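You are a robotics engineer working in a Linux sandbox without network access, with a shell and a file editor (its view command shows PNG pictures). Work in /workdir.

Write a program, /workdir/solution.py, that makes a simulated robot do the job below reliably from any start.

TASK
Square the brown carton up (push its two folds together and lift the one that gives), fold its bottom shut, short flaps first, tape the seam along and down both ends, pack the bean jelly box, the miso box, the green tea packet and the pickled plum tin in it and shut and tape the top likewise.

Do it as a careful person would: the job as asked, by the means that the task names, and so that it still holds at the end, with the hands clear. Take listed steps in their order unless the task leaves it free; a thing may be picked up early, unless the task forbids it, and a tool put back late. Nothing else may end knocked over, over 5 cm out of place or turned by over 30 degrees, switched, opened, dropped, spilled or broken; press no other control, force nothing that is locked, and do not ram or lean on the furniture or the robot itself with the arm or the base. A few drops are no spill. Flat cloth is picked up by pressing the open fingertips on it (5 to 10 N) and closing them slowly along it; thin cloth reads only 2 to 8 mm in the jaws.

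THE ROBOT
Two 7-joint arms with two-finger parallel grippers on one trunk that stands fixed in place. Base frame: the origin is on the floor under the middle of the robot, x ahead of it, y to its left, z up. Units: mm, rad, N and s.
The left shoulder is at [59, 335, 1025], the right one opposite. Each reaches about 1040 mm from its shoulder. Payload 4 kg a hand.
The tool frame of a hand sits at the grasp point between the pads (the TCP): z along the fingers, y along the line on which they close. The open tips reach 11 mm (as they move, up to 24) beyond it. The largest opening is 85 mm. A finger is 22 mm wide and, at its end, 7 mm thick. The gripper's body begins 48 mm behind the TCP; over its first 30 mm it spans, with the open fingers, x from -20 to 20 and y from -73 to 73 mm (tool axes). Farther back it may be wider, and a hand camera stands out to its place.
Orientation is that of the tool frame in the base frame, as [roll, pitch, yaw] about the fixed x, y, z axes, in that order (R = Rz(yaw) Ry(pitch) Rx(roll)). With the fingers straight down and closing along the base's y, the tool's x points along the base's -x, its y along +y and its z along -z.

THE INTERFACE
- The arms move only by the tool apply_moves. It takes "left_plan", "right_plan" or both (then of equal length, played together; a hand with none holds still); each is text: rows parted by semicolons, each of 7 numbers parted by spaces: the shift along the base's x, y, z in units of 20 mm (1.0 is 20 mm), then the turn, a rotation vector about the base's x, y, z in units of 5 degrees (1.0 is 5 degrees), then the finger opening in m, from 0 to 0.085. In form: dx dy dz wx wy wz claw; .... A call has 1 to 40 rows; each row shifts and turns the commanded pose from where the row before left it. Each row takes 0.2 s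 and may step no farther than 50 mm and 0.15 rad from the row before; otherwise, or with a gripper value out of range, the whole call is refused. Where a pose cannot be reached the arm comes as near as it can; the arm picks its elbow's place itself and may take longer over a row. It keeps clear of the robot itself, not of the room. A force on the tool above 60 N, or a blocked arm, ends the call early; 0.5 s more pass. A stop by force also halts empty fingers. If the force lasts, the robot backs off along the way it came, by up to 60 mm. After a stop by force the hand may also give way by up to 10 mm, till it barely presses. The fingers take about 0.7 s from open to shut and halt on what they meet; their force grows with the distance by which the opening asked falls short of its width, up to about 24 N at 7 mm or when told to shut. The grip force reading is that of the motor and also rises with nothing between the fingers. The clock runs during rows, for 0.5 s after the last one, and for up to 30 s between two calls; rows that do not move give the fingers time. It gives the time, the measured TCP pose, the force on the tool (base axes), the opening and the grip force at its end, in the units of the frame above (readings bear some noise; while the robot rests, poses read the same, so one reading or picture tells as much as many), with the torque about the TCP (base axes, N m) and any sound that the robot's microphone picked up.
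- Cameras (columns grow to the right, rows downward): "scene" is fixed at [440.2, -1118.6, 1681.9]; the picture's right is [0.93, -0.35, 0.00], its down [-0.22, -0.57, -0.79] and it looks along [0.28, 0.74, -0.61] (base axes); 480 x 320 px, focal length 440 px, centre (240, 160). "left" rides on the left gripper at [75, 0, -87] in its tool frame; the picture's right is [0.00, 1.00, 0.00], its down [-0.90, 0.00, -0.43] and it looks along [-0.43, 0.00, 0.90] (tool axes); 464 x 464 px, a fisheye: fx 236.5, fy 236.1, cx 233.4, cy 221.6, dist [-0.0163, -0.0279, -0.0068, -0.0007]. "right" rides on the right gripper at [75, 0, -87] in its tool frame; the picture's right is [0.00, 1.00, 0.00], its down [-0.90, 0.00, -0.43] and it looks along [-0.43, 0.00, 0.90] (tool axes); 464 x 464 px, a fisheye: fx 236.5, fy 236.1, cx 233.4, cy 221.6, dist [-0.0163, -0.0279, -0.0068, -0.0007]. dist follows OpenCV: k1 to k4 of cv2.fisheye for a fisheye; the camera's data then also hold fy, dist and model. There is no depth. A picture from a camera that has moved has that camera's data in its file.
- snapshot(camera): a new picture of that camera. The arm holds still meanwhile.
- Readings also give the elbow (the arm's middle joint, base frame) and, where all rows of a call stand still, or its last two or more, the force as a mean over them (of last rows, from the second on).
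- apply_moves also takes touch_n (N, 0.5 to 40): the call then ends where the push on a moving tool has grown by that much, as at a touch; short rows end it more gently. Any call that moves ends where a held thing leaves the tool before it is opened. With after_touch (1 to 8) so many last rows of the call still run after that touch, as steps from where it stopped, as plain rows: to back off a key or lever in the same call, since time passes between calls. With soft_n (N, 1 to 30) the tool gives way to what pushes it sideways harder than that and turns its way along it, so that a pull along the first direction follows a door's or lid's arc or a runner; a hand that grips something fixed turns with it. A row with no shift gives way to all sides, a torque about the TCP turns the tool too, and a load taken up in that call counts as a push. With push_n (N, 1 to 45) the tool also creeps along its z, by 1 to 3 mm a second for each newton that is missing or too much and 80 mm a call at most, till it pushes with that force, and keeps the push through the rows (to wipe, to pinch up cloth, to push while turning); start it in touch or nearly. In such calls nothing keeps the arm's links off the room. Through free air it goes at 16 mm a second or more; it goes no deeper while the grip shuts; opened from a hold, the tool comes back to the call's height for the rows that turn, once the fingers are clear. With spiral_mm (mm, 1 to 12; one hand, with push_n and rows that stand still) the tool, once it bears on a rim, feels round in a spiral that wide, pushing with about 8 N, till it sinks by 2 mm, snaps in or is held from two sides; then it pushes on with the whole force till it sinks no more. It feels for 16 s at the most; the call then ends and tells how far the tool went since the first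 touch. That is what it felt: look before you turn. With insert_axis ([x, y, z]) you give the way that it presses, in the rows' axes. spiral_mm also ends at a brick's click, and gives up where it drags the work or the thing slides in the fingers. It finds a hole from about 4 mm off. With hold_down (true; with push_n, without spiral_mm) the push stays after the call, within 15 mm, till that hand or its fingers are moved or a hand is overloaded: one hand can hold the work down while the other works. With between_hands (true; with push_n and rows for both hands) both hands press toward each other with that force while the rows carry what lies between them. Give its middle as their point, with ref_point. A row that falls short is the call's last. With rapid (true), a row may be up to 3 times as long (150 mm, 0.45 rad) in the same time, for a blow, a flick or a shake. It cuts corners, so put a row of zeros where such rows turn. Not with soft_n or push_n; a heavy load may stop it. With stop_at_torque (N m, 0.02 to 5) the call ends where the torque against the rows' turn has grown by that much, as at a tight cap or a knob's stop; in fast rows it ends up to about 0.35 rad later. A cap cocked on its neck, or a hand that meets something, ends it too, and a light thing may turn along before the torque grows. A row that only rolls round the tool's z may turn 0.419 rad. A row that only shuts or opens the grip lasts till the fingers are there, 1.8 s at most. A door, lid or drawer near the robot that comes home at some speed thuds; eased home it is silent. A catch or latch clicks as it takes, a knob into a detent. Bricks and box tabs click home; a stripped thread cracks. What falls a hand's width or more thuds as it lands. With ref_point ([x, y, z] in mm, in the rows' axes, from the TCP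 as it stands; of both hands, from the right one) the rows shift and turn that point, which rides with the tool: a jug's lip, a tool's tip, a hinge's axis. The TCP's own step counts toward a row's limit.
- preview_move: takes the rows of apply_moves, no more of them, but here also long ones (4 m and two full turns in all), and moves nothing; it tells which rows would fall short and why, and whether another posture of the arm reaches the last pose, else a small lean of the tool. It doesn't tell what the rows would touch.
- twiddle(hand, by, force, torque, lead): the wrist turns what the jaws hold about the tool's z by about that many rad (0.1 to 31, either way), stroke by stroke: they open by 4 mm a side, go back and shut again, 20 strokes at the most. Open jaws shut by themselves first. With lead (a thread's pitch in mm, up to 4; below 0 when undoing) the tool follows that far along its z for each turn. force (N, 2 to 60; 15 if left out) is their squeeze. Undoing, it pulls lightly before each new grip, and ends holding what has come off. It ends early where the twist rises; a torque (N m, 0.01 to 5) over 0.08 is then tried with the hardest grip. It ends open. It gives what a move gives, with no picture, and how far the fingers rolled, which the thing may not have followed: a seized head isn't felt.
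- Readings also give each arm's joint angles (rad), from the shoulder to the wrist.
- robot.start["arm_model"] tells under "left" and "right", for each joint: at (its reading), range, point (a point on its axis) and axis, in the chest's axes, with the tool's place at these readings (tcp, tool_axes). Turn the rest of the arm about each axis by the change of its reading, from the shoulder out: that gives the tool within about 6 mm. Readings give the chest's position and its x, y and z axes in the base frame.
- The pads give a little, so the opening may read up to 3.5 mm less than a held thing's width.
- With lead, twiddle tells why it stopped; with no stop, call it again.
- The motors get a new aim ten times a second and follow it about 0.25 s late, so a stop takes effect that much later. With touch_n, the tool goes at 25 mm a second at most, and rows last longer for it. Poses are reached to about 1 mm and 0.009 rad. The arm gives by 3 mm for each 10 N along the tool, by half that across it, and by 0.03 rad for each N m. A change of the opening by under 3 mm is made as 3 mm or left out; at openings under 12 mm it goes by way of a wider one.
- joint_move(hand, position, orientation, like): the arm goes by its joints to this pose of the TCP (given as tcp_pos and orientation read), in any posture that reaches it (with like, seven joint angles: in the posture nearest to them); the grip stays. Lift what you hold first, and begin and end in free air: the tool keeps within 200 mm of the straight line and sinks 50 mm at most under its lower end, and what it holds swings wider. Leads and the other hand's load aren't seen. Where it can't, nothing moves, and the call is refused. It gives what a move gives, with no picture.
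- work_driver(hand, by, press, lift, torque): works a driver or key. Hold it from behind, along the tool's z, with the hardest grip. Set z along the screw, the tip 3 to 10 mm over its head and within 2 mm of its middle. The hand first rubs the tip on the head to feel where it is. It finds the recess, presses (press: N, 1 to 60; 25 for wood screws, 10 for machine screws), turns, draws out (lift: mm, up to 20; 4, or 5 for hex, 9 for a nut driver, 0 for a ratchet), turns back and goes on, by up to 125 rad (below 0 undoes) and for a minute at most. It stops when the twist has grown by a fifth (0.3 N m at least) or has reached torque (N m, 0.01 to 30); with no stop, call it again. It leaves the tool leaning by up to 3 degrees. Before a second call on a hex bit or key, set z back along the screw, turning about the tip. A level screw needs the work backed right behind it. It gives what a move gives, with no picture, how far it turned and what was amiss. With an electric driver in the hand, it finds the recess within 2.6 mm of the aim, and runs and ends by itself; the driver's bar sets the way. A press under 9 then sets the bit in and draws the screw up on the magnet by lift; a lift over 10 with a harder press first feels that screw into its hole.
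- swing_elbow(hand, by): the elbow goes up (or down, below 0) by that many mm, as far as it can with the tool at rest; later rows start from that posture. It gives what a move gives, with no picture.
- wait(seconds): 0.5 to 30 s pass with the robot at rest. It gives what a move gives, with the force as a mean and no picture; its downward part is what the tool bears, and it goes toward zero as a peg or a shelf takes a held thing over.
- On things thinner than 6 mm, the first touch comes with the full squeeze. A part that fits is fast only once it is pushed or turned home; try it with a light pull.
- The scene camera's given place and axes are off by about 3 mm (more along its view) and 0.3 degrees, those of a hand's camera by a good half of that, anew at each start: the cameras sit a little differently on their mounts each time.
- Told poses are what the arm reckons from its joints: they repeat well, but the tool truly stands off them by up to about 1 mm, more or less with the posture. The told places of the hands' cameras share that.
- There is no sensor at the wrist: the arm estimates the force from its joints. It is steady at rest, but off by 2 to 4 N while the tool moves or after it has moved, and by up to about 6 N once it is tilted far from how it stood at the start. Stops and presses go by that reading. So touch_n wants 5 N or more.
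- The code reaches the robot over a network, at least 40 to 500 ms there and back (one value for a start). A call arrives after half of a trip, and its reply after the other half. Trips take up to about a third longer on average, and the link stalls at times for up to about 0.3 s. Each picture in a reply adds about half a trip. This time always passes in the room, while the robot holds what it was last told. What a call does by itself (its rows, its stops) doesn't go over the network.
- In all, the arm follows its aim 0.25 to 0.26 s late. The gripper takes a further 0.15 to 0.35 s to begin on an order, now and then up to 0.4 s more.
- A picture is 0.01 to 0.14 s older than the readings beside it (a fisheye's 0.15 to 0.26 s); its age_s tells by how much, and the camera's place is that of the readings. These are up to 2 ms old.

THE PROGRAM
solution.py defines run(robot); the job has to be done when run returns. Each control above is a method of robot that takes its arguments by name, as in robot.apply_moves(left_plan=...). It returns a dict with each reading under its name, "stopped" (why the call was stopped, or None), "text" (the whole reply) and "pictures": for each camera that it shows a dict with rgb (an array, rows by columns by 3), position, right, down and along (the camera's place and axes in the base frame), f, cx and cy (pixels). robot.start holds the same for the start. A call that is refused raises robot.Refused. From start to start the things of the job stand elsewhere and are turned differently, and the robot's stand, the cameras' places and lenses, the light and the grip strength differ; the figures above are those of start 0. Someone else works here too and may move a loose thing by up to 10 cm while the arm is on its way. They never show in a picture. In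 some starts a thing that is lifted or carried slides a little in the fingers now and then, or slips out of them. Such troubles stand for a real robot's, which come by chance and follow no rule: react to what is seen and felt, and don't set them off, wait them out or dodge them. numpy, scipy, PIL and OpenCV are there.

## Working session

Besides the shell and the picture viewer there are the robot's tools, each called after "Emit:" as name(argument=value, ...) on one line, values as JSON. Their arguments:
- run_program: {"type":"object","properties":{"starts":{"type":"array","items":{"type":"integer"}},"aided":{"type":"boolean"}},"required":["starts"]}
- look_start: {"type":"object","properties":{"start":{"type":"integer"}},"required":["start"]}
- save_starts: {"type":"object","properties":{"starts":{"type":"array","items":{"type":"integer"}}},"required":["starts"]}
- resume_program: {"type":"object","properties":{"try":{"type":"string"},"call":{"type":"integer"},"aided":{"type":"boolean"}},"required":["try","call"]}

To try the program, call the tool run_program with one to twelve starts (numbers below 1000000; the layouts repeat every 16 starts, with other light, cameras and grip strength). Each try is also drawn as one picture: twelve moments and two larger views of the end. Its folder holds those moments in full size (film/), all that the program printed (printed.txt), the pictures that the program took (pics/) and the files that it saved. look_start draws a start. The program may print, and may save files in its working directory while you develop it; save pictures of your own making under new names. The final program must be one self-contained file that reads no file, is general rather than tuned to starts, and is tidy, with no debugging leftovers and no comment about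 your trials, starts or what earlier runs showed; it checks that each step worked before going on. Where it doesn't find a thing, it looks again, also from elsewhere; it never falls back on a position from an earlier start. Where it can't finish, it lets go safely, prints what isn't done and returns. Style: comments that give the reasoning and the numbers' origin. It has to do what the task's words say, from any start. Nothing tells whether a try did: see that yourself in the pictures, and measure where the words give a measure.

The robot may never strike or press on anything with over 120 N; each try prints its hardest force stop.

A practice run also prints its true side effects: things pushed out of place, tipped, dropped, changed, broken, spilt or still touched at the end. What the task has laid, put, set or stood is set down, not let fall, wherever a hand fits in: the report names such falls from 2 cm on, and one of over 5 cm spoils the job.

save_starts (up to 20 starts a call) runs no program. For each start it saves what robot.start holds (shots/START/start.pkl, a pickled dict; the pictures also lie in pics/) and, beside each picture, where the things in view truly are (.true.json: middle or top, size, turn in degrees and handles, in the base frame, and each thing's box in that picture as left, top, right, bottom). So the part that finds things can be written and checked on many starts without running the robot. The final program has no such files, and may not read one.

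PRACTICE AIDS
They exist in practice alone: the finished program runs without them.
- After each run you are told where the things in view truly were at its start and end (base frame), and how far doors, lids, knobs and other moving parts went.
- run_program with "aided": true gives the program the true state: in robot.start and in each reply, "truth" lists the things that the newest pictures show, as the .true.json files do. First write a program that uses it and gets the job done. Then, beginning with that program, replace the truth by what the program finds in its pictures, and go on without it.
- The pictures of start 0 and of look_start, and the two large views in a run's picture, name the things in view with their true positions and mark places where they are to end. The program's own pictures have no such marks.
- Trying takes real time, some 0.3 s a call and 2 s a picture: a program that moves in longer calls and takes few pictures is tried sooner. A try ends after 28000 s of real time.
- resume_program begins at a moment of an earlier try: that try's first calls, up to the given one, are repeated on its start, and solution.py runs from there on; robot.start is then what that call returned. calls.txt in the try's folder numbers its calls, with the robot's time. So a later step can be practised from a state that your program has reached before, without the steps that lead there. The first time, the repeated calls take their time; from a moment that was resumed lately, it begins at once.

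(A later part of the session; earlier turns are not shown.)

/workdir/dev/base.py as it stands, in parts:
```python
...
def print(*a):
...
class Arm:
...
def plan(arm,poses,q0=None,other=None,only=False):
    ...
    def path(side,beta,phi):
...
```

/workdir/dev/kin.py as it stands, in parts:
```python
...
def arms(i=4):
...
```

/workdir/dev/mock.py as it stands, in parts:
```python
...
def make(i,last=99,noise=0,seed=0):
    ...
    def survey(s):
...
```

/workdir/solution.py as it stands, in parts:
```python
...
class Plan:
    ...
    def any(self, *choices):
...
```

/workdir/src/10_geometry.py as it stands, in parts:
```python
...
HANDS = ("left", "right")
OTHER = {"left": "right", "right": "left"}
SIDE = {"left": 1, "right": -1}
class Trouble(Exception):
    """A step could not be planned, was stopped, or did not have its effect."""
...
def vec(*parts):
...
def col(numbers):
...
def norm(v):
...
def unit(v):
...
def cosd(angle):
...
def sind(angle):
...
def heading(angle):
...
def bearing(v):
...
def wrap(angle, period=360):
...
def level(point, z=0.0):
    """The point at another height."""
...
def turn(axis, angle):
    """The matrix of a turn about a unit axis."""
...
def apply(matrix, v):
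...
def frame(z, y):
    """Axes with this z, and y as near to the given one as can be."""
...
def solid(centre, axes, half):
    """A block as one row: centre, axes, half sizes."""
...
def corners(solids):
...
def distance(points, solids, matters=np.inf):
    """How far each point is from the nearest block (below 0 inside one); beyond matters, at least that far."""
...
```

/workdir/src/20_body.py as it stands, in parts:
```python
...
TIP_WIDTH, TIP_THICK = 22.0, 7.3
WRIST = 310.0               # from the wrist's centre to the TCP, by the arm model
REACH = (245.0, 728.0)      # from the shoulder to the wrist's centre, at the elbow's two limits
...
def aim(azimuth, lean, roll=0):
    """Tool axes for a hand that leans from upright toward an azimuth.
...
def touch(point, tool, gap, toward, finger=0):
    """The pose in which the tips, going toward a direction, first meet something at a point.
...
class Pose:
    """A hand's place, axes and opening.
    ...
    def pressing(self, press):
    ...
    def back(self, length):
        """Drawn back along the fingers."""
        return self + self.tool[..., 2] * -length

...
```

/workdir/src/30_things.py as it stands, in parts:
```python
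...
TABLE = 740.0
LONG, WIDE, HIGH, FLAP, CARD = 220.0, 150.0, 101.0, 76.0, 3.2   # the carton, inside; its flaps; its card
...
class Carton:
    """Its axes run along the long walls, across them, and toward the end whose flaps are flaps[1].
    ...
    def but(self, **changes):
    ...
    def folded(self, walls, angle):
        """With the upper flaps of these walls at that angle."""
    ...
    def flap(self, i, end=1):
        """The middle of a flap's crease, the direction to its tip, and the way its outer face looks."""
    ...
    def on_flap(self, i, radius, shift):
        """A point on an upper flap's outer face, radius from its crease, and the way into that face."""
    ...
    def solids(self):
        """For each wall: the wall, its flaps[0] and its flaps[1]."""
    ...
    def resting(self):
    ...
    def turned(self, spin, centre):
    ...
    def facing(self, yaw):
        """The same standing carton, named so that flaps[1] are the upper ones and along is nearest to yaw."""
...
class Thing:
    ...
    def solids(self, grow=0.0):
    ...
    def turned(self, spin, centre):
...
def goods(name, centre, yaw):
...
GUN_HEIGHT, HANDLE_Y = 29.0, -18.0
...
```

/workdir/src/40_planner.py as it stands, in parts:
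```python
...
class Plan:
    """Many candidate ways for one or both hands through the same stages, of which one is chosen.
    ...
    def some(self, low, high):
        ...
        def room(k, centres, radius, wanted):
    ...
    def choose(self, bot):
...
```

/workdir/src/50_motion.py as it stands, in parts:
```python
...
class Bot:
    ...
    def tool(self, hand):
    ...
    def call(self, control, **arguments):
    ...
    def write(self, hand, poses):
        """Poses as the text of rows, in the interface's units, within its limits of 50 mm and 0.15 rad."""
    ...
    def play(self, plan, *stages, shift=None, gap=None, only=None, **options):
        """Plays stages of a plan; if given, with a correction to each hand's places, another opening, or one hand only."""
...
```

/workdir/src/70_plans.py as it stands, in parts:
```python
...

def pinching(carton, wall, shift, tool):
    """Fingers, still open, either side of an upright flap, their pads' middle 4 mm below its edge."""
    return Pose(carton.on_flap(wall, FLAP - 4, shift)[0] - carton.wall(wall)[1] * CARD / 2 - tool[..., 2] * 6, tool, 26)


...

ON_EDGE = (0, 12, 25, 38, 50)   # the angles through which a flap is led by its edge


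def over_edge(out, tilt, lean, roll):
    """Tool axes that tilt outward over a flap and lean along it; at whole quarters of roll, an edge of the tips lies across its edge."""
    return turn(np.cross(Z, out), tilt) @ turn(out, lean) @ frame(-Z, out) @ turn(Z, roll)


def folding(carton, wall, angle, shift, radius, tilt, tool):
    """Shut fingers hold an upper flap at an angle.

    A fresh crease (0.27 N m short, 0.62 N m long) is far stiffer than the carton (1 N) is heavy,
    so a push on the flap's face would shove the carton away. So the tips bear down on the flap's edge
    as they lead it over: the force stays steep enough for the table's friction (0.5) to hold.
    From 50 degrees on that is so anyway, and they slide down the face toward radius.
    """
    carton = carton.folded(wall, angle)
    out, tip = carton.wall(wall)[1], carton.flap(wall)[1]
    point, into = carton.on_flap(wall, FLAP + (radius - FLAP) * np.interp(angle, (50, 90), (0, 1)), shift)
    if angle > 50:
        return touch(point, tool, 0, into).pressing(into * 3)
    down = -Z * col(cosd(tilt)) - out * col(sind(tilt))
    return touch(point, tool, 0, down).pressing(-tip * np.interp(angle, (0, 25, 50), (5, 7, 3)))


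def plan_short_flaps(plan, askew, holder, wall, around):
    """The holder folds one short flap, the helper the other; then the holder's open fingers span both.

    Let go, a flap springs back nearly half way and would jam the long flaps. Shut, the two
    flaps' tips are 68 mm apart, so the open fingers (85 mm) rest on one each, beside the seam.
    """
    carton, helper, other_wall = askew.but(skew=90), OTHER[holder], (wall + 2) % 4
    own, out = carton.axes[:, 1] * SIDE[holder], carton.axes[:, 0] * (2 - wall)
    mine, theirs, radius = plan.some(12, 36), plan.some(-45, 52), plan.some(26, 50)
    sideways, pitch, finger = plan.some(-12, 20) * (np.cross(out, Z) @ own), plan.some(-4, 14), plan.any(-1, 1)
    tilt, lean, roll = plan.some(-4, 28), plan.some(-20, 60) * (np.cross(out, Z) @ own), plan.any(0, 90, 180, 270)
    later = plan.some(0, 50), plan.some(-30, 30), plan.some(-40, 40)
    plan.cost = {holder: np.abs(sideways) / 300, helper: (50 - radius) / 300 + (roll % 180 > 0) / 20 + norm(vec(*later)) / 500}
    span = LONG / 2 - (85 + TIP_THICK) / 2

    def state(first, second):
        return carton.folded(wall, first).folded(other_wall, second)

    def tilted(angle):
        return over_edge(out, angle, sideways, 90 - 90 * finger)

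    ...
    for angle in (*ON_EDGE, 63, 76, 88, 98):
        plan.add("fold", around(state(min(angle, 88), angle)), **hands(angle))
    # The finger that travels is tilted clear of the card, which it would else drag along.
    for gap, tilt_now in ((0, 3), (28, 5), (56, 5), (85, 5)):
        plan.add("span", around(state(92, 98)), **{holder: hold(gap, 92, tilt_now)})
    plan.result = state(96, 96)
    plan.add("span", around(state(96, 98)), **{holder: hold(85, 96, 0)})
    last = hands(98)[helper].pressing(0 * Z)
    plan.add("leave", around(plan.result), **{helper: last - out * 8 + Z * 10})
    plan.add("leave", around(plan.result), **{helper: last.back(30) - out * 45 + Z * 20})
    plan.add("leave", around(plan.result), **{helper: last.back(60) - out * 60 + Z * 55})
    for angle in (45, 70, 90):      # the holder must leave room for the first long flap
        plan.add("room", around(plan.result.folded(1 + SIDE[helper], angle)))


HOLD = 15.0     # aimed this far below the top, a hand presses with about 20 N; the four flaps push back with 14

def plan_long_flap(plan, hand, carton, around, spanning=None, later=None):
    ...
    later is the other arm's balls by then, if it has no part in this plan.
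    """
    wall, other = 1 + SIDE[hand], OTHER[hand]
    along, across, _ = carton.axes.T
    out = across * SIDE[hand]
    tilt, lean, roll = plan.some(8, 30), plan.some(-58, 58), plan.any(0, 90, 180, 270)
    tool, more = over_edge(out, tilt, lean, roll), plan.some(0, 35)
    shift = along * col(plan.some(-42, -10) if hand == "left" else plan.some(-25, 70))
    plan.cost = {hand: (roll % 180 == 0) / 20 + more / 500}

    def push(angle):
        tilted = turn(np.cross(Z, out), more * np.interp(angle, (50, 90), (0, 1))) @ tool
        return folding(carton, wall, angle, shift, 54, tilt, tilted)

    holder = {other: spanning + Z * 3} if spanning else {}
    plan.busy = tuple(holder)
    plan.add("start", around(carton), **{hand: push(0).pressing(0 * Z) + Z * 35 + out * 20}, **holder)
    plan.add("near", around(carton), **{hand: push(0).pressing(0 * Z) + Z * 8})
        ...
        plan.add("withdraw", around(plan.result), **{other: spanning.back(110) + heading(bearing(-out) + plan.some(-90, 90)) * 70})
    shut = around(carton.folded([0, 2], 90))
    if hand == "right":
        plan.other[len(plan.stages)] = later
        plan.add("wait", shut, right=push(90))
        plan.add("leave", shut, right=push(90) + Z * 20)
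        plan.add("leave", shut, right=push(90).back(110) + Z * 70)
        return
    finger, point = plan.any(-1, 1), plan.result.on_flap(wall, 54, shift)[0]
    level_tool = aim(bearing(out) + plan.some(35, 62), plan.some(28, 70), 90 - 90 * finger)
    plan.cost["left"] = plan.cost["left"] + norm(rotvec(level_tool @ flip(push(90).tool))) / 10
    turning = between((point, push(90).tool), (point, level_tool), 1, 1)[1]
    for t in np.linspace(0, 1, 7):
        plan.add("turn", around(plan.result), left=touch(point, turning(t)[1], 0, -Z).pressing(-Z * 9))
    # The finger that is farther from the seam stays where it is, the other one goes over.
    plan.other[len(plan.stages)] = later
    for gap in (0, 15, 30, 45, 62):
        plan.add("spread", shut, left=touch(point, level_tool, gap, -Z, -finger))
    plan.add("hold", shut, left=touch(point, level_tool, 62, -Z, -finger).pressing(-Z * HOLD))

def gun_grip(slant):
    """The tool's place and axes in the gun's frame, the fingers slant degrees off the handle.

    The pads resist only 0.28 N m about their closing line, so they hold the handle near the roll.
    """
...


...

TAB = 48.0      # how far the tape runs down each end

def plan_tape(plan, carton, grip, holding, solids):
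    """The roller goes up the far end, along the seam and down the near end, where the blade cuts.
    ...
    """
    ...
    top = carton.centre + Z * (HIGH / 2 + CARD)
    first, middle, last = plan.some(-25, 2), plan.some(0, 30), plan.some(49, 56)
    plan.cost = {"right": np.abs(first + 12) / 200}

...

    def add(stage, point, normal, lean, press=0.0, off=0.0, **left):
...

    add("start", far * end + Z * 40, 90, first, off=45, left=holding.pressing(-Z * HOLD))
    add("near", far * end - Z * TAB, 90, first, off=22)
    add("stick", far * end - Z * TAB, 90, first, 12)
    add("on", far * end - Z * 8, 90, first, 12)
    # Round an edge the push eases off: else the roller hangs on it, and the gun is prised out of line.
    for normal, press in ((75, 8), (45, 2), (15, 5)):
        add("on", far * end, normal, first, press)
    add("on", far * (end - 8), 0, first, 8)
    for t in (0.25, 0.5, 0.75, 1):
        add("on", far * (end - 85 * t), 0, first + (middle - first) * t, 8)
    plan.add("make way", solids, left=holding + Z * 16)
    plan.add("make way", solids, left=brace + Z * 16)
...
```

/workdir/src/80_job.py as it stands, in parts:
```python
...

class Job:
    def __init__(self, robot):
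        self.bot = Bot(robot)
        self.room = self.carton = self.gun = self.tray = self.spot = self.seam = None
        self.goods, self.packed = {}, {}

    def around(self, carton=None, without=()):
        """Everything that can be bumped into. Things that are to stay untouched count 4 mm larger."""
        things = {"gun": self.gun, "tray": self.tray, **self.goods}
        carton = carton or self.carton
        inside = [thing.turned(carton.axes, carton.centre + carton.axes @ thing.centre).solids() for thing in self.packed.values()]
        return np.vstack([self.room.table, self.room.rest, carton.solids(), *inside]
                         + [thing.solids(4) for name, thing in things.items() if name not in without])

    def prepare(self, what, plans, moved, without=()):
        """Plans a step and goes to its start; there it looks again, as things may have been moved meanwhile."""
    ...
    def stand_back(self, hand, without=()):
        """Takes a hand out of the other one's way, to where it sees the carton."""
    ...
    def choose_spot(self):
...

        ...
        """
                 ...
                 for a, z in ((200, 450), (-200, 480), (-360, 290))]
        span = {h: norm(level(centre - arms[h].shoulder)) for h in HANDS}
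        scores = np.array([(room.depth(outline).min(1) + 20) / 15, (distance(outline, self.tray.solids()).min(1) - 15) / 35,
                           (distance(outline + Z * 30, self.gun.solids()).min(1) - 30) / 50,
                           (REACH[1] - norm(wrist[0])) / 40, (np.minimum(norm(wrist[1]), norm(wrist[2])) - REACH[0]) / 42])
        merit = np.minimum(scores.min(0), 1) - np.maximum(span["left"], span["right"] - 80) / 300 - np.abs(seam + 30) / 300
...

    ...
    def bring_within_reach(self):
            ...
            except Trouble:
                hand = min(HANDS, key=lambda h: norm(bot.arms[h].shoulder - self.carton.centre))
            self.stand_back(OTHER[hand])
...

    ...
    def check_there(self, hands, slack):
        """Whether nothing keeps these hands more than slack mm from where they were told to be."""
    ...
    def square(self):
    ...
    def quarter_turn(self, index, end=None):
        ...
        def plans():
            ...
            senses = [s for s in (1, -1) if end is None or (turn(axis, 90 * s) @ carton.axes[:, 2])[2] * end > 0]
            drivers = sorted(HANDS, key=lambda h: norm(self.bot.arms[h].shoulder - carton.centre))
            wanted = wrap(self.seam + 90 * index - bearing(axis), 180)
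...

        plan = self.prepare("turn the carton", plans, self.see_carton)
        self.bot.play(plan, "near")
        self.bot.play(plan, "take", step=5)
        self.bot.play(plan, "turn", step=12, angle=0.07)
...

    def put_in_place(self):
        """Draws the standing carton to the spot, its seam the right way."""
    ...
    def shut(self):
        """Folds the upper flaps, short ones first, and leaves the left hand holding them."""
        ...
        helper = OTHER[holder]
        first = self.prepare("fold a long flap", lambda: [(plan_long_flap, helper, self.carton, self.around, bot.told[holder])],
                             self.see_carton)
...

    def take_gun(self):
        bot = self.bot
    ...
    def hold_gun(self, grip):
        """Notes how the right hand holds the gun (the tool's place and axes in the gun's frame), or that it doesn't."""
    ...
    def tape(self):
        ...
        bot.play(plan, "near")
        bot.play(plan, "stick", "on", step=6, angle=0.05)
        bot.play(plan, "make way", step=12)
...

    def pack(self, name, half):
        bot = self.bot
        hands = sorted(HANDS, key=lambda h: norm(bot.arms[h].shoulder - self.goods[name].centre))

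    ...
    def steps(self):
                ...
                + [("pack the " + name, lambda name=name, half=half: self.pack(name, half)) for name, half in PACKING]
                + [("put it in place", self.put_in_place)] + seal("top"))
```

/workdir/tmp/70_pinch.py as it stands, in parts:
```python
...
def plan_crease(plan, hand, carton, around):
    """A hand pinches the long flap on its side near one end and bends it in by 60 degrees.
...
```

View /workdir/runs/046_start11/pics/000_scene.png

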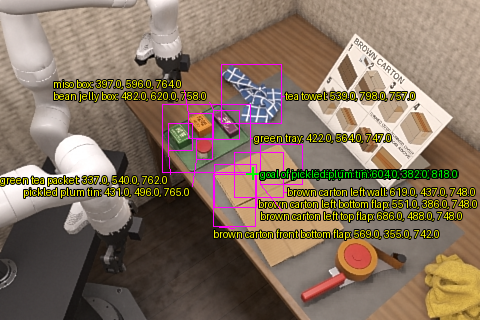

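View /workdir/runs/047_start12/pics/000_scene.png

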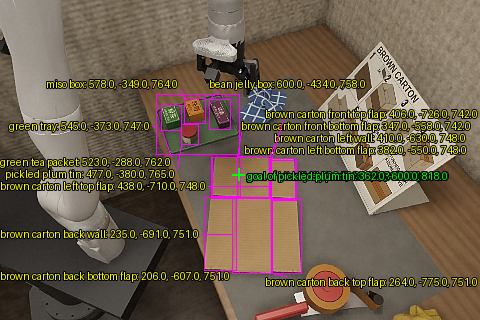

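```bash
cd /workdir; python - <<'E'
p='src/80_job.py'; s=open(p).read()
s=s.replace("""        span = {h: norm(level(centre - arms[h].shoulder)) for h in HANDS}
""","""        handle = centre[:, None] - far[:, None] * col([280, 330, 380]) + Z * 250
        span = {h: norm(level(centre - arms[h].shoulder)) for h in HANDS}
""")
s=s.replace("""(distance(outline + Z * 30, self.gun.solids()).min(1) - 30) / 50,
""","""(distance(outline + Z * 30, self.gun.solids()).min(1) - 30) / 50, (distance(handle, room.rest).min(1) - 20) / 30,
""")
open(p,'w').write(s)
E
time STAND=1 timeout 570 python dev/mock.py 12,3,8,0
```

```text
12 spot [ 337.7 -547.1  740. ] -18.0  | FAILED 6 shut the bottom Trouble('no way to fold the short flaps')  (8s)
      PLAN FAIL fold the short flaps ['-1.46>-1.39>-0.97', 'reach', 'reach', 'reach']
           why: -0.97 apart leave18 [ 7 -4 -4]-[ -7  67 -40] ; 0.15 l span13 [   0    0 -130] s18 ; 0.96 l ease leave21[ 1.7  1.   0.6  1.1 -0.7  0.3  0.1]
           why: right reach 500 ; left reach 0
           why: left reach 0 ; right reach 324
           why: left reach 0 ; right reach 204
 3 spot [ 359.7 -580.   740. ] -24.0 6:fold=0.51 | FAILED 7 take the tape gun Trouble('no way to tape the seam')  (28s)
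      PLAN FAIL tape the seam ['-0.80>-0.75>-0.75>-0.75', '-0.81>-4.71>-4.80', '-0.38>-0.32>-0.32>-0.32']
           why: -0.75 r ease start0[-1.   1.2 -1.8  0.   0.6  2.2 -1.6] ; -0.17 r reach start0 ; 0.49 apart start0 [  58   34 -152]-link1
           why: -0.81 r ease start0[-1.   1.1 -1.6  0.   0.6  2.2 -1.6] ; -0.36 r reach start0 ; 0.43 apart start0 [  58   34 -152]-link1
           why: -0.32 r ease start0[-1.1  1.2 -1.3  0.2 -0.1  2.1 -1.7] ; -0.03 r reach start0
 8 spot [ 355.9 -523.   740. ] -12.0 6:fold=0.35 | FAILED 6 shut the bottom Trouble('no way to fold a long flap')  (33s)
      PLAN FAIL fold a long flap ['-0.21>-0.06>0.11>0.01>0.04']
           why: 0.11 apart fold4 [-7  3 19]-[ 87 -12 -91] ; 0.44 l fold10 link7 s9 ; 1.00 r fold10 [-42 -15 -93] s12
 0 spot [ 621. -116.  740.] -45.0 16:pack=0.54 | FAILED 18 shut the top Trouble('no way to fold a long flap')  (43s)
      PLAN FAIL fold a long flap ['-0.32>0.17>0.17>0.17>0.20>0.23']
           why: 0.23 apart fold9 [-7 -3  8]-[  6 -53 -29]
real	1m12.577s
user	1m51.766s
sys	0m0.878s
```

```bash
cd /workdir; cat > tmp/tapemap.py <<'E'
import sys; sys.path.insert(0,'dev'); import mock, numpy as np, itertools
i=int(sys.argv[1]); G,r=mock.make(i); globals().update({k:v for k,v in G.items() if k[0]!='_'}); j=Job(r); j.survey(); b=j.bot; R=j.room; b.tried=[]; b.plans=[]
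def only_right(plan,*a):
    plan_tape(plan,*a); del plan.ways['left']; plan.busy=()
b.balls=lambda h:np.array([[0,2000,0,1.]])
print('tray left',(j.tray.centre-R.corner)@R.leftward)
for depth in (100,130):
  for left in map(int,sys.argv[2].split(',')):
    c=R.corner+R.deep*depth+R.leftward*left; row=[]
    for seam in map(int,sys.argv[3].split(',')):
        t=[]
        for slant in (60,45):
            k=Carton(c,turn(Z,seam),90).folded([0,1,2,3],90).resting(); j.carton=k; j.hold_gun(gun_grip(slant)); b.tried=[];b.plans=[]
            hold=Pose(c+Z*900,np.eye(3),0)
            p=Plan(only_right,(k,gun_grip(slant),hold,j.around(without=['gun'])),b.random,40).choose(b); t.append('%5.2f'%max(p.score,-9))
        out=k.centre+np.stack([heading(seam)*a*110+heading(seam+90)*bb*75 for a in(-1,0,1) for bb in(-1,0,1)])
        row.append('/'.join(t)+' t%3d'%distance(level(out,TABLE),j.tray.solids()).min())
    print(depth,left,np.round(c[:2]),' | '.join(row),flush=True)
E
(python tmp/tapemap.py 3 -560,-600,-640,-680 -24,-18,-12,-6,0 > tmp/a.txt & python tmp/tapemap.py 12 -520,-560,-600,-640 -24,-18,-12,-6,0 > tmp/b.txt; wait); cat tmp/a.txt tmp/b.txt
```

```text
tray left -276.668899517889
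100 -560 [ 367. -545.]  0.31/ 0.08 t 51 | -0.16/-0.23 t 40 | -1.04/-1.89 t 30 | -1.86/-1.88 t 21 | -4.37/-1.65 t 14
100 -600 [ 338. -573.] -0.05/-0.35 t 89 | -1.16/-0.83 t 78 | -1.43/-1.74 t 68 | -2.05/-1.68 t 59 | -4.60/-2.72 t 52
100 -640 [ 310. -601.] -0.89/-1.14 t126 | -1.82/-1.79 t116 | -1.85/-4.03 t106 | -3.85/-1.89 t 97 | -5.42/-2.12 t 90
100 -680 [ 282. -630.] -1.36/-1.54 t164 | -3.08/-1.71 t153 | -6.77/-2.25 t144 | -6.57/-3.57 t135 | -7.92/-7.22 t129
130 -560 [ 388. -566.] -2.29/-1.78 t 61 | -5.18/-4.63 t 50 | -9.00/-7.64 t 40 | -9.00/-9.00 t 31 | -9.00/-9.00 t 24
130 -600 [ 360. -594.] -2.38/-3.66 t 98 | -7.53/-6.70 t 88 | -9.00/-9.00 t 78 | -9.00/-9.00 t 69 | -9.00/-9.00 t 62
130 -640 [ 331. -622.] -6.55/-9.00 t136 | -9.00/-9.00 t125 | -9.00/-9.00 t116 | -9.00/-9.00 t107 | -9.00/-9.00 t 99
130 -680 [ 303. -651.] -9.00/-9.00 t174 | -9.00/-9.00 t163 | -9.00/-9.00 t153 | -9.00/-9.00 t145 | -9.00/-9.00 t137
tray left -320.319371877506
100 -520 [ 366. -476.] -2.61/-3.62 t  0 | -1.80/-1.82 t  0 |  0.37/ 0.19 t  0 |  0.40/ 0.39 t  0 |  0.05/-0.03 t  0
100 -560 [ 338. -505.] -2.03/-2.03 t 28 |  0.09/ 0.01 t 22 |  0.44/ 0.17 t 16 | -0.01/ 0.12 t 12 | -0.07/-0.01 t 10
100 -600 [ 309. -533.] -0.27/-0.17 t 68 |  0.46/ 0.37 t 62 | -0.06/ 0.31 t 56 |  0.01/-0.45 t 52 | -0.43/-0.20 t 50
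100 -640 [ 281. -561.]  0.20/ 0.12 t108 |  0.32/ 0.02 t102 | -0.38/ 0.09 t 96 | -0.47/-0.35 t 92 | -0.91/-0.62 t 90
130 -520 [ 387. -498.] -2.15/-2.15 t  0 | -0.46/-0.46 t  0 |  0.32/ 0.22 t  0 | -1.59/-0.51 t  0 | -1.25/-1.01 t  0
130 -560 [ 359. -526.] -0.59/-0.60 t 27 |  0.35/ 0.23 t 20 | -0.30/-0.28 t 15 | -0.51/-0.58 t 11 | -1.49/-1.27 t  8
130 -600 [ 331. -554.]  0.20/ 0.08 t 67 | -0.04/ 0.06 t 60 | -0.56/-1.09 t 55 | -1.77/-0.84 t 51 | -1.77/-1.04 t 48
130 -640 [ 302. -582.] -0.10/ 0.07 t107 | -0.36/-0.44 t100 | -1.10/-0.65 t 95 | -1.48/-1.13 t 91 | -1.93/-1.62 t 88
```

```bash
cd /workdir; python - <<'E'
p='src/70_plans.py'; s=open(p).read()
# tape
s=s.replace("""first, middle, last = plan.some(-25, 2), plan.some(0, 30), plan.some(49, 56)
    plan.cost = {"right": np.abs(first + 12) / 200}""","""first, middle, last = plan.some(-25, 8), plan.some(0, 40), plan.some(49, 56)
    plan.cost = {"right": np.abs(first + 8) / 200}""")
s=s.replace("""    add("start", far * end + Z * 40, 90, first, off=45, left=holding.pressing(-Z * HOLD))
    add("near", far * end - Z * TAB, 90, first, off=22)
""","""    add("start", far * end - Z * TAB, 90, first, off=26, left=holding.pressing(-Z * HOLD))
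""")
s=s.replace("""    for normal, press in ((75, 8), (45, 2), (15, 5)):
        add("on", far * end, normal, first, press)
    add("on", far * (end - 8), 0, first, 8)
    for t in (0.25, 0.5, 0.75, 1):
        add("on", far * (end - 85 * t), 0, first + (middle - first) * t, 8)
""","""    for normal, press, t in ((75, 8, 0), (45, 2, 0.08), (15, 5, 0.16)):
        add("on", far * end, normal, first + (middle - first) * t, press)
    for way, t in ((8, 0.25), (25, 0.45), (45, 0.65), (65, 0.85), (85, 1)):
        add("on", far * (end - way), 0, first + (middle - first) * t, 8)
""")
# short flaps
s=s.replace("mine, theirs, radius = plan.some(12, 36),","mine, theirs, radius = plan.some(14, 48),")
s=s.replace("plan.cost = {holder: np.abs(sideways) / 300,","plan.cost = {holder: np.abs(sideways) / 300 + np.abs(mine - 36) / 200,")
s=s.replace("""    plan.add("leave", around(plan.result), **{helper: last - out * 8 + Z * 10})
    plan.add("leave", around(plan.result), **{helper: last.back(30) - out * 45 + Z * 20})
    plan.add("leave", around(plan.result), **{helper: last.back(60) - out * 60 + Z * 55})
    for angle in (45, 70, 90):      # the holder must leave room for the first long flap
        plan.add("room", around(plan.result.folded(1 + SIDE[helper], angle)))
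""","""    away = last.back(col(plan.some(0, 30))) - out * 45 - own * col(plan.some(-10, 25)) + Z * 12
    plan.add("leave", around(plan.result), **{helper: last - out * 10 + Z * 6})
    plan.add("leave", around(plan.result), **{helper: away})
    plan.add("leave", around(plan.result), **{helper: away.back(30) - out * 20 + Z * col(plan.some(15, 45))})
    # The holder must leave room for the first long flap and for the fingers that will fold it.
    for angle in (30, 55, 90):
        state = plan.result.folded(1 + SIDE[helper], angle)
        slant = Z * cosd(30) - own * sind(30)
        fingers = solid(state.on_flap(1 + SIDE[helper], 76 - 30 * (angle > 60), 0)[0] + slant * 35, frame(slant, out), (10, 25, 35))
        plan.add("room", np.vstack([around(state), fingers]))
""")
# long flap
s=s.replace("""    plan.cost = {hand: (roll % 180 == 0) / 20 + more / 500}
""","""    radius = plan.some(38, 56)
    plan.cost = {hand: (roll % 180 == 0) / 20 + more / 500 + (56 - radius) / 200}
""")
s=s.replace("return folding(carton, wall, angle, shift, 54, tilt, tilted)","return folding(carton, wall, angle, shift, radius, tilt, tilted)")
s=s.replace("""    finger, point = plan.any(-1, 1), plan.result.on_flap(wall, 54, shift)[0]
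    level_tool = aim(bearing(out) + plan.some(35, 62), plan.some(28, 70), 90 - 90 * finger)
""","""    finger, point = plan.any(-1, 1), plan.result.on_flap(wall, radius, shift)[0]
    least = np.degrees(np.arcsin((WIDE / 2 - radius + 18) / (62 + TIP_THICK)))
    level_tool = aim(bearing(out) + least + (66 - least) * plan.some(0, 1), plan.some(28, 70), 90 - 90 * finger)
""")
open(p,'w').write(s)
p='src/80_job.py'; s=open(p).read()
s=s.replace("""        bot.play(plan, "near")
        bot.play(plan, "stick", "on", step=6, angle=0.05)""","""        bot.play(plan, "stick", "on", step=6, angle=0.05)""")
open(p,'w').write(s)
p='src/20_body.py'; s=open(p).read()
s=s.replace("return self + self.tool[..., 2] * -length","return self - self.tool[..., 2] * length")
open(p,'w').write(s)
E
sed -i 's/for depth in (100,130)/for depth in (85,105,125)/; s/for slant in (60,45)/for slant in (60,)/' tmp/tapemap.py
(python tmp/tapemap.py 3 -540,-570,-600,-640 -36,-30,-24,-18,-12 > tmp/a.txt & python tmp/tapemap.py 12 -570,-600,-640,-680 -36,-30,-24,-18,-12 > tmp/b.txt; wait); cat tmp/a.txt tmp/b.txt
```

```text
tray left -276.668899517889
85 -540 [ 370. -520.] -3.11 t 50 | -2.31 t 39 | -0.99 t 27 |  0.70 t 16 |  0.92 t  6
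85 -570 [ 349. -541.] -2.35 t 77 | -1.57 t 67 |  0.40 t 55 |  0.69 t 45 |  0.92 t 35
85 -600 [ 328. -562.] -2.08 t106 | -0.19 t 95 |  0.59 t 84 |  0.66 t 73 |  0.59 t 63
85 -640 [ 300. -591.] -0.17 t145 |  0.42 t133 |  0.46 t122 |  0.48 t111 |  0.04 t101
105 -540 [ 384. -534.] -1.49 t 43 | -1.33 t 45 | -0.05 t 34 |  0.96 t 23 |  1.00 t 13
105 -570 [ 363. -555.] -1.54 t 73 | -0.65 t 74 |  0.67 t 62 |  0.86 t 51 |  0.82 t 41
105 -600 [ 342. -577.] -1.10 t103 |  0.50 t102 |  0.73 t 90 |  0.82 t 79 |  0.46 t 70
105 -640 [ 314. -605.]  0.40 t143 |  0.60 t140 |  0.57 t128 |  0.50 t117 |  0.10 t107
125 -540 [ 399. -548.]  0.11 t 45 | -0.49 t 45 |  0.73 t 40 |  1.00 t 29 |  0.86 t 19
125 -570 [ 377. -569.] -0.57 t 74 |  0.26 t 75 |  0.92 t 68 |  1.00 t 58 |  0.21 t 48
125 -600 [ 356. -591.] -0.17 t104 |  0.83 t105 |  0.79 t 97 |  0.92 t 86 |  0.21 t 76
125 -640 [ 328. -619.]  0.65 t143 |  0.58 t145 |  0.66 t135 |  0.45 t124 | -0.14 t114
tray left -320.319371877506
85 -570 [ 320. -501.] -6.43 t 56 | -6.90 t 47 | -3.11 t 39 | -0.17 t 32 |  0.76 t 27
85 -600 [ 299. -522.] -7.65 t 86 | -3.75 t 77 | -0.48 t 69 |  0.57 t 62 |  0.55 t 57
85 -640 [ 271. -551.] -2.01 t126 | -0.30 t117 |  0.41 t109 |  0.48 t102 | -0.00 t 97
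85 -680 [ 242. -579.]  0.04 t166 |  0.07 t157 |  0.22 t149 | -0.14 t142 | -0.61 t137
105 -570 [ 334. -515.] -4.50 t 55 | -3.12 t 46 | -1.37 t 38 |  0.49 t 31 |  0.84 t 26
105 -600 [ 313. -537.] -3.67 t 85 | -1.92 t 76 |  0.10 t 68 |  0.65 t 61 |  0.64 t 56
105 -640 [ 285. -565.] -1.83 t125 |  0.01 t116 |  0.31 t108 |  0.51 t101 |  0.00 t 96
105 -680 [ 256. -593.]  0.21 t165 |  0.18 t156 |  0.30 t148 |  0.01 t141 | -0.55 t136
125 -570 [ 348. -529.] -2.41 t 54 | -2.38 t 45 | -0.39 t 37 |  0.68 t 30 |  0.92 t 25
125 -600 [ 327. -551.] -2.34 t 84 | -1.01 t 75 |  0.44 t 67 |  0.62 t 60 |  0.67 t 55
125 -640 [ 299. -579.] -0.94 t124 |  0.36 t115 |  0.44 t107 |  0.58 t100 |  0.10 t 95
125 -680 [ 271. -607.]  0.27 t164 |  0.29 t155 |  0.44 t147 |  0.04 t140 | -0.48 t135
```

```bash
cd /workdir; cat > tmp/shutmap.py <<'E'
import sys; sys.path.insert(0,'dev'); import mock, numpy as np, itertools,re,time
i=int(sys.argv[1])
for spec in sys.argv[2:]:
  depth,left,seam=map(int,spec.split(','))
  for top in (0,1):
    G,r=mock.make(i); globals().update({k:v for k,v in G.items() if k[0]!='_'}); j=Job(r); j.survey(); b=j.bot; R=j.room; b.n=0; b.job=j; t=time.time()
    c=R.corner+R.deep*depth+R.leftward*left; k=Carton(c,turn(Z,seam),90); k.flaps[0]=90*top; j.carton=k.resting()
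    if top: j.goods={}
    try: j.shut(); j.take_gun(); e='OK'
    except Trouble as x: e=str(x)
    print(i,spec,'top' if top else 'bot',np.round(c[:2]),[re.search(r'=(\d\.\d\d)',l).group(1) for l in LOG if l.startswith(' plan')],e,'%.0fs'%(time.time()-t))
    prev=None
    for l in LOG:
        if 'why' in l and float(re.findall(r'-?\d+\.\d\d|$',l)[0] or 0)<.55 and 'why' not in prev: print('     ',l.strip()[:200])
        prev=l
E
(python tmp/shutmap.py 3 105,-570,-21 105,-600,-27 125,-600,-30 > tmp/a.txt & python tmp/shutmap.py 12 105,-600,-18 125,-600,-21 125,-640,-24 > tmp/b.txt; wait); cat tmp/a.txt tmp/b.txt
```

```text
3 105,-570,-21 bot [ 363. -555.] [] no way to fold the short flaps 6s
      why: -0.00 l leave21 [   0    0 -250] s9 ; 0.60 apart fold2 [   0    0 -205]-link0 ; 0.93 l reach start0
3 105,-570,-21 top [ 363. -555.] ['0.35', '0.98', '1.00', '1.00', '1.00'] OK 20s
      why: 0.35 l fold12 [   0    0 -102] s18 ; 0.41 apart span16 [  7  25 -27]-[ -7  67 -40] ; 0.76 l reach fold6
3 105,-600,-27 bot [ 342. -577.] ['0.46', '0.89', '1.00', '0.73', '1.00'] OK 19s
      why: 0.46 l fold11 [  56    0 -112] s18 ; 0.47 apart room27 [   0    0 -205]-link0 ; 0.67 l reach fold4
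3 105,-600,-27 top [ 342. -577.] ['0.35', '1.00', '1.00', '1.00', '1.00'] OK 8s
      why: 0.35 l reach fold8 ; 0.40 l fold10 [   0    0 -102] s18 ; 0.72 apart fold8 link7-link0
3 125,-600,-30 bot [ 356. -591.] ['0.64', '0.95', '1.00', '0.85', '1.00'] OK 13s
3 125,-600,-30 top [ 356. -591.] [] no way to fold the short flaps 4s
      why: 0.07 l fold10 [   0    0 -102] s18 ; 0.10 l ease leave18[ 1.5  1.1  0.3  1.1  1.7 -0.   2.3]
12 105,-600,-18 bot [ 313. -537.] [] no way to fold the short flaps 8s
      why: -1.63 apart room27 [   0    0 -205]-link0 ; 0.44 l fold2 [  7 -55 -63] s21
12 105,-600,-18 top [ 313. -537.] [] no way to fold the short flaps 13s
      why: 0.29 l span13 [   0    0 -102] s18 ; 0.32 l reach fold10 ; 0.33 apart start0 [  58   34 -152]-link0
12 125,-600,-21 bot [ 327. -551.] [] no way to fold the short flaps 11s
      why: -0.28 apart room24 [   0    0 -205]-link0 ; 0.35 l fold10 [   0    0 -102] s18 ; 0.76 l reach fold6
12 125,-600,-21 top [ 327. -551.] [] no way to fold the short flaps 7s
      why: -1.02 apart span17 [  6  10 -16]-[ -7  67 -40] ; 0.07 l room25 [   0    0 -205] s9 ; 0.37 l reach fold4
12 125,-640,-24 bot [ 299. -579.] [] no way to fold the short flaps 7s
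      why: -0.87 apart span17 [ -6  10 -16]-[ -7  67 -40] ; -0.27 l span13 [  56    0 -112] s18 ; 0.47 l reach fold8
12 125,-640,-24 top [ 299. -579.] [] no way to fold the short flaps 8s
      why: 0.10 l reach fold9 ; 0.10 apart room25 [   0    0 -205]-link0 ; 0.16 l span12 [   0    0 -102] s18
```

```bash
cd /workdir; cp src/70_plans.py tmp/70_twohand.py; cp src/80_job.py tmp/80_twohand.py; python - <<'E'
p='src/70_plans.py'; s=open(p).read()
a=s.index("def pinching("); b=s.index("ON_EDGE = ")
s=s[:a]+'''def over_edge(out, tilt, lean, roll):
    """Tool axes that tilt outward over a flap and lean along it; at whole quarters of roll, an edge of the tips lies across its edge."""
    return turn(np.cross(Z, out), tilt) @ turn(out, lean) @ frame(-Z, out) @ turn(Z, roll)


def plan_drag(plan, walls, carton, goal, around):
    """A hand pinches the upright flap of its wall and draws the standing carton to goal.

    Open at both ends, the carton settles some degrees askew and would wedge the short flaps. Two
    hands on opposite flaps set it square on the way, as the table's friction will then keep it.
    """
    yaw = wrap(bearing(goal.axes[:, 0]) - bearing(carton.axes[:, 0]))
    choices = {h: (plan.some(-55, 55), plan.some(-0.6, 0.6) * carton.wall(i)[2], plan.any(0, 180)) for h, i in walls.items()}
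    plan.cost = {h: np.abs(lean) / 250 + np.abs(shift) / 400 for h, (lean, shift, _) in choices.items()}

    def add(stage, t, back=0, rise=0, press=0):
        state = carton.turned(turn(Z, yaw * t), carton.centre + (goal.centre - carton.centre) * t)
        state, poses = state.but(skew=carton.skew + (goal.skew - carton.skew) * t), {}
        for hand, (lean, shift, roll) in choices.items():
            out = state.wall(walls[hand])[1]
            # The pads' middle is 4 mm below the flap's edge.
            tool, point = over_edge(out, 0, lean, roll), state.on_flap(walls[hand], FLAP - 4, np.cross(Z, out) * col(shift))[0]
            poses[hand] = Pose(point - out * CARD / 2 + Z * rise, tool, 26, Z * press).back(6 + back)
        plan.add(stage, around(state), **poses)

    add("start", 0, 30, 40)
    add("near", 0)
    for t in np.linspace(0, 1, 7):
        add("drag", t, press=3)
    add("set", 1)
    add("leave", 1, 30, 50)
    plan.result = goal


'''+s[b:]
a=s.index("def over_edge(",s.index("ON_EDGE = ")); b=s.index("def folding(")
s=s[:a]+s[b:]
a=s.index("def plan_short_flaps("); b=s.index("HOLD = 15.0")
s=s[:a]+'''def plan_crease(plan, hand, carton, wall, deepest, around):
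    """A hand folds a short flap into the carton and lets it go; it springs back to 0.6 of that angle."""
    out, begin = carton.wall(wall)[1], max(carton.flaps[1, wall] - 8, 0)
    tilt, lean, roll = plan.some(-2, 28), plan.some(-50, 50), plan.any(0, 90, 180, 270)
    shift, radius, later = plan.some(-45, 45), plan.some(52, 66), (plan.some(-30, 20), plan.some(-30, 30))
    plan.cost = {hand: np.abs(tilt - 15) / 200 + np.abs(lean) / 400 + np.abs(shift) / 400 + (roll % 180 > 0) / 20 + norm(vec(*later)) / 500}

    def push(angle):
        late = np.interp(angle, (50, 95), (0, 1))
        tool = over_edge(out, tilt + later[0] * late, lean + later[1] * late, roll)
        return folding(carton, wall, angle, np.cross(Z, out) * col(shift), radius, tilt, tool)

    plan.add("start", around(carton), **{hand: push(begin).pressing(0 * Z) + Z * 45})
    plan.add("near", around(carton), **{hand: push(begin).pressing(0 * Z) + Z * 14})
    for angle in (begin, *(a for a in (*ON_EDGE, 63, 76, 88, 100, 112) if begin < a < deepest - 3), deepest):
        plan.add("fold", around(carton.folded(wall, angle)), **{hand: push(angle)})
    plan.result = carton.folded(wall, 0.6 * deepest)
    for angle in (90, 0.6 * deepest):
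        plan.add("leave", around(carton.folded(wall, angle)), **{hand: push(angle).pressing(0 * Z)})
    plan.add("leave", around(plan.result), **{hand: push(0.6 * deepest).pressing(0 * Z) + Z * 75})


def plan_span(plan, hand, carton, wall, around):
    """Open fingers press both short flaps down, beside the seam; left half open, these would jam the long flaps.

    The fingers span 100 mm, the flaps' tips as they stand nearly as much. So the tilted hand first
    takes one flap down to 80 degrees, where its tip is nearest to the other's, and then catches that.
    """
    other, out, own = (wall + 2) % 4, carton.wall(wall)[1], carton.axes[:, 1] * SIDE[hand]
    aside, lean, roll = plan.some(14, 48), plan.some(-12, 25), plan.any(0, 180)
    plan.cost = {hand: np.abs(lean - 6) / 300 + np.abs(aside - 36) / 200}

    def add(stage, state, rises=(0, 0), shift=0, press=0):
        near, far = (state.on_flap(i, FLAP, own * col(aside))[0] + Z * rise for i, rise in zip((wall, other), rises))
        tilt = np.degrees(np.arctan2((far - near)[0, 2], (near - far)[0] @ out))
        tool = over_edge(out, tilt, lean * (np.cross(out, Z) @ own), roll)
        pose = touch((near + far) / 2 + out * shift, tool, 85, -Z * cosd(tilt) - out * sind(tilt))
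        plan.add(stage, around(state), **{hand: pose.pressing(-Z * press)})

    plan.result, tipped = carton.folded([wall, other], 94), carton.folded(wall, max(80, carton.flaps[1, wall]))
    add("start", carton, (70, 85), 7)
    add("near", carton, (6, 28), 7)
    add("catch", tipped, (0, 10))
    add("catch", tipped.folded(other, tipped.flaps[1, wall]), press=2)
    add("span", plan.result, press=4)
    # The hand must leave room for the first long flap and for the fingers that will fold it.
    for angle in (30, 55, 90):
        state, slant = plan.result.folded(1 - SIDE[hand], angle), Z * cosd(30) - own * sind(30)
        point = state.on_flap(1 - SIDE[hand], FLAP - 30 * (angle > 60), 0)[0]
        plan.add("room", np.vstack([around(state), solid(point + slant * 35, frame(slant, out), (10, 25, 35))]))


'''+s[b:]
a=s.index("def gun_grip("); b=s.index("TAB = 48.0")
s=s[:a]+'''def gun_grip(slant=60, spot=-48):
    """The tool's place and axes in the gun's frame, the fingers slant degrees off the handle.

    The pads resist only 0.28 N m about their closing line, so to carry the gun they hold the handle near the roll.
    """
    return vec(spot, HANDLE_Y, 0), frame(vec(cosd(slant), 0, -sind(slant)), -Y)


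def at_gun(gun, grip, gap):
    return Pose(gun.centre + apply(gun.axes, grip[0]), gun.axes @ grip[1], gap)


def plan_gun(plan, gun, grip, solids, gap=50):
    """Down to the gun as it lies and up with it; or, backward, putting it down."""
    pose, rearward = at_gun(gun, grip, gap), plan.some(0, 60)
    plan.cost = {"right": rearward / 300}
    high = pose + Z * col(plan.some(120, 160)) - gun.axes[:, 0] * col(rearward)
    plan.add("start", solids, right=high)
    plan.add("near", solids, right=pose.back(30) + Z * 15)
    plan.add("on", solids, right=pose)
    plan.add("up", solids, right=pose + Z * 25)
    plan.add("up", solids, right=high)


def plan_gun_slide(plan, gun, goal, solids):
    """The right hand, held flat for reach, takes the gun by its handle's end and slides it to goal."""
    grip = gun_grip(plan.some(28, 60), plan.some(-135, -100))
    before, after = (np.vstack([solids, thing.solids()]) for thing in (gun, goal))
    plan.add("start", before, right=at_gun(gun, grip, 50).back(50) + Z * 75)
    plan.add("near", before, right=at_gun(gun, grip, 50).back(30) + Z * 15)
    plan.add("on", before, right=at_gun(gun, grip, 50))
    plan.add("slide", solids, right=at_gun(goal, grip, 50))
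    plan.add("leave", after, right=at_gun(goal, grip, 50).back(30) + Z * 15)
    plan.add("leave", after, right=at_gun(goal, grip, 50).back(50) + Z * 75)
    plan.result = goal


'''+s[b:]
open(p,'w').write(s)

p='src/80_job.py'; s=open(p).read()
a=s.index("    def put_in_place("); b=s.index("        first = self.prepare(\"fold a long flap\"")
s=s[:a]+'''    def nearest(self, point):
        """The hands, the one with the shorter way to a point first."""
        return sorted(HANDS, key=lambda h: norm(self.bot.arms[h].shoulder - point))

    def put_in_place(self):
        """Draws the standing carton to the spot, its seam the right way, and sets it square."""
        def plans(both):
            carton = self.carton
            for yaw in sorted((self.seam, self.seam + 180), key=lambda a: abs(wrap(a - bearing(carton.axes[:, 0])))):
                goal = carton.turned(turn(Z, yaw - bearing(carton.axes[:, 0])), level(self.spot, carton.centre[2]))
                for wall in sorted(range(4), key=lambda i: norm(carton.wall(i)[0] - bot.arms[hand].shoulder) + 100 * (i % 2)):
                    walls = {hand: wall, OTHER[hand]: (wall + 2) % 4} if both else {hand: wall}
                    yield plan_drag, walls, carton, goal.but(skew=90) if both else goal, self.around

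        bot = self.bot
        for _ in range(4):
            self.carton = self.carton.facing(self.seam)
            off, askew = norm(level(self.carton.centre - self.spot)), abs(bearing(self.carton.axes[:, 0]) - self.seam)
            if off < 12 and askew < 3 and abs(self.carton.skew - 90) < 2:
                return
            both = off < 40 and askew < 12 and abs(self.carton.skew - 90) >= 2
            hand = self.nearest(self.spot)[both]
            if not both:
                self.stand_back(OTHER[hand])
            plan = self.prepare("move the carton", lambda: plans(both), self.see_carton)
            bot.play(plan, "near", step=12)
            bot.grip(**dict.fromkeys(plan.ways, 0))
            bot.play(plan, "drag", "set", gap=0, step=12, angle=0.07)
            bot.grip(**dict.fromkeys(plan.ways, 26))
            bot.play(plan, "leave")
            self.carton = plan.result
            self.see_carton()
        raise Trouble("the carton would not go to its place")

    def deepest(self, wall):
        """How far a short flap can be folded in before its tip meets what is packed."""
        inward = self.carton.axes[:, 0] * (2 - wall)
        tops = [corners(thing.solids())[..., 2].max() for thing in self.contents() if (thing.centre - self.carton.centre) @ inward > 0]
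        room = self.carton.flap(wall)[0][2] - max(tops, default=0) - 3
        return 90 + np.degrees(np.arcsin(min(room / FLAP, 0.45)))

    def shut(self):
        """Folds the upper flaps, short ones first, and leaves the left hand holding them."""
        bot = self.bot
        holder, helper = self.nearest(self.carton.centre)
        self.stand_back(helper)
        walls = sorted((1, 3), key=self.deepest)
        for wall in walls:
            plan = self.prepare("fold a short flap", lambda: [(plan_crease, holder, self.carton, wall, self.deepest(wall) - less, self.around)
                                                             for less in (0, 8)], self.see_carton)
            bot.play(plan, "near")
            bot.play(plan, "fold", step=6, angle=0.06)
            if not self.check_there([holder], 9):
                raise Trouble("a short flap jammed")
            bot.call("wait", seconds=DWELL)
            bot.play(plan, "leave", step=12)
            self.carton = plan.result
        plan = self.prepare("hold the short flaps down", lambda: [(plan_span, holder, self.carton, wall, self.around) for wall in walls],
                            self.see_carton)
        bot.play(plan, "near")
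        bot.play(plan, "catch", "span", step=5, angle=0.05)
        self.carton = plan.result
'''+s[b:]
s=s.replace('''        carton = carton or self.carton
        inside = [thing.turned(carton.axes, carton.centre + carton.axes @ thing.centre).solids() for thing in self.packed.values()]
        return np.vstack([self.room.table, self.room.rest, carton.solids(), *inside]
''','''        return np.vstack([self.room.table, self.room.rest, (carton or self.carton).solids()]
                         + [thing.solids() for thing in self.contents(carton)]
''')
s=s.replace('''    def around(self,''','''    def contents(self, carton=None):
        """What is packed; it is kept in the carton's own frame."""
        carton = carton or self.carton
        return [thing.turned(carton.axes, carton.centre + carton.axes @ thing.centre) for thing in self.packed.values()]

    def around(self,''')
a=s.index("    def take_gun("); b=s.index("        bot.play(plan, \"near\")",a)
s=s[:a]+'''    def slide_gun(self, goal):
        bot = self.bot
        plan = self.prepare("slide the tape gun", lambda: [(plan_gun_slide, self.gun, goal, self.around(without=["gun"]))], self.see_gun)
        bot.play(plan, "near")
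        bot.play(plan, "on", step=8)
        bot.grip(right=0)
        bot.play(plan, "slide", gap=0, step=8, angle=0.04)
        bot.grip(right=50)
        bot.play(plan, "leave")
        self.gun = goal

    def take_gun(self):
        bot, grip = self.bot, gun_grip()
        pose = at_gun(self.gun, grip, 0).back(WRIST)
        way = bot.arms["right"].shoulder - pose.place
        if norm(way) > REACH[1] - 20:
            self.gun_home = self.gun_home or self.gun
            self.slide_gun(self.gun.turned(np.eye(3), self.gun.centre + unit(level(way)) * (norm(way) - REACH[1] + 35)))
        plan = self.prepare("take the tape gun", lambda: [(plan_gun, self.gun, grip, self.around())], self.see_gun)
'''+s[b:]
s=s.replace("self.room = self.carton = self.gun = self.tray = self.spot = self.seam = None","self.room = self.carton = self.gun = self.gun_home = self.tray = self.spot = self.seam = None")
s=s.replace('''    def pack(self, name, half):''','''    def slide_gun_home(self):
        if self.gun_home:
            self.slide_gun(self.gun_home)

    def pack(self, name, half):''')
s=s.replace('''+ seal("top"))''','''+ seal("top") + [("slide the tape gun home", self.slide_gun_home)])''')
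s=s.replace("class Job:","DWELL = 8\n\n\nclass Job:")
s=s.replace("hand = min(HANDS, key=lambda h: norm(bot.arms[h].shoulder - self.carton.centre))","hand = self.nearest(self.carton.centre)[0]")
s=s.replace("drivers = sorted(HANDS, key=lambda h: norm(self.bot.arms[h].shoulder - carton.centre))","drivers = self.nearest(carton.centre)")
s=s.replace("hands = sorted(HANDS, key=lambda h: norm(bot.arms[h].shoulder - self.goods[name].centre))","hands = self.nearest(self.goods[name].centre)")
open(p,'w').write(s)
E
sed -i 's/try: j.shut(); j.take_gun();/try: j.shut(); j.take_gun(); j.tape();/' tmp/shutmap.py
(python tmp/shutmap.py 3 105,-570,-21 125,-570,-21 125,-600,-27 > tmp/a.txt & python tmp/shutmap.py 12 105,-600,-15 125,-600,-18 125,-570,-15 > tmp/b.txt; wait); cat tmp/a.txt tmp/b.txt
```

```text
3 105,-570,-21 bot [ 363. -555.] ['1.00', '1.00', '0.98', '0.70', '1.00', '1.00', '0.86'] OK 20s
3 105,-570,-21 top [ 363. -555.] ['1.00', '1.00', '0.94', '0.66', '1.00', '1.00', '1.00'] OK 14s
3 125,-570,-21 bot [ 377. -569.] ['1.00', '1.00', '0.94', '0.66', '1.00', '1.00', '0.53'] OK 24s
      why: 0.53 l ease make way16[1.4 1.  0.1 1.1 2.2 0.2 0.8] ; 0.63 r ease on4[-1.2  1.  -0.6  0.7 -0.5  1.9 -1.3]
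3 125,-570,-21 top [ 377. -569.] ['1.00', '1.00', '0.93', '0.65', '1.00', '1.00', '0.96'] OK 17s
3 125,-600,-27 bot [ 356. -591.] ['1.00', '1.00', '0.96'] no way to fold a long flap 13s
      why: -1.62 apart fold7 link7-link1 ; 0.09 l reach fold7 ; 0.09 l ease turn22[ 1.3  1.1  0.2  1.  -0.9  0.   1.2]
3 125,-600,-27 top [ 356. -591.] ['1.00', '1.00', '0.92', '0.64', '1.00', '1.00', '0.85'] OK 31s
12 105,-600,-15 bot [ 313. -537.] ['0.79', '1.00', '0.97', '0.69', '1.00', '1.00', '0.77'] OK 29s
12 105,-600,-15 top [ 313. -537.] ['1.00', '1.00', '0.92', '0.65', '1.00', '1.00', '0.99'] OK 27s
12 125,-600,-18 bot [ 327. -551.] ['1.00', '0.82', '0.95', '0.67', '1.00', '1.00', '0.75'] OK 26s
12 125,-600,-18 top [ 327. -551.] ['1.00', '1.00', '0.93', '0.65', '1.00', '1.00', '0.89'] OK 16s
12 125,-570,-15 bot [ 348. -529.] ['1.00', '1.00', '0.98', '0.70', '1.00', '1.00', '0.88'] OK 32s
12 125,-570,-15 top [ 348. -529.] ['1.00', '1.00', '0.94', '0.66', '1.00', '1.00', '1.00'] OK 13s
```

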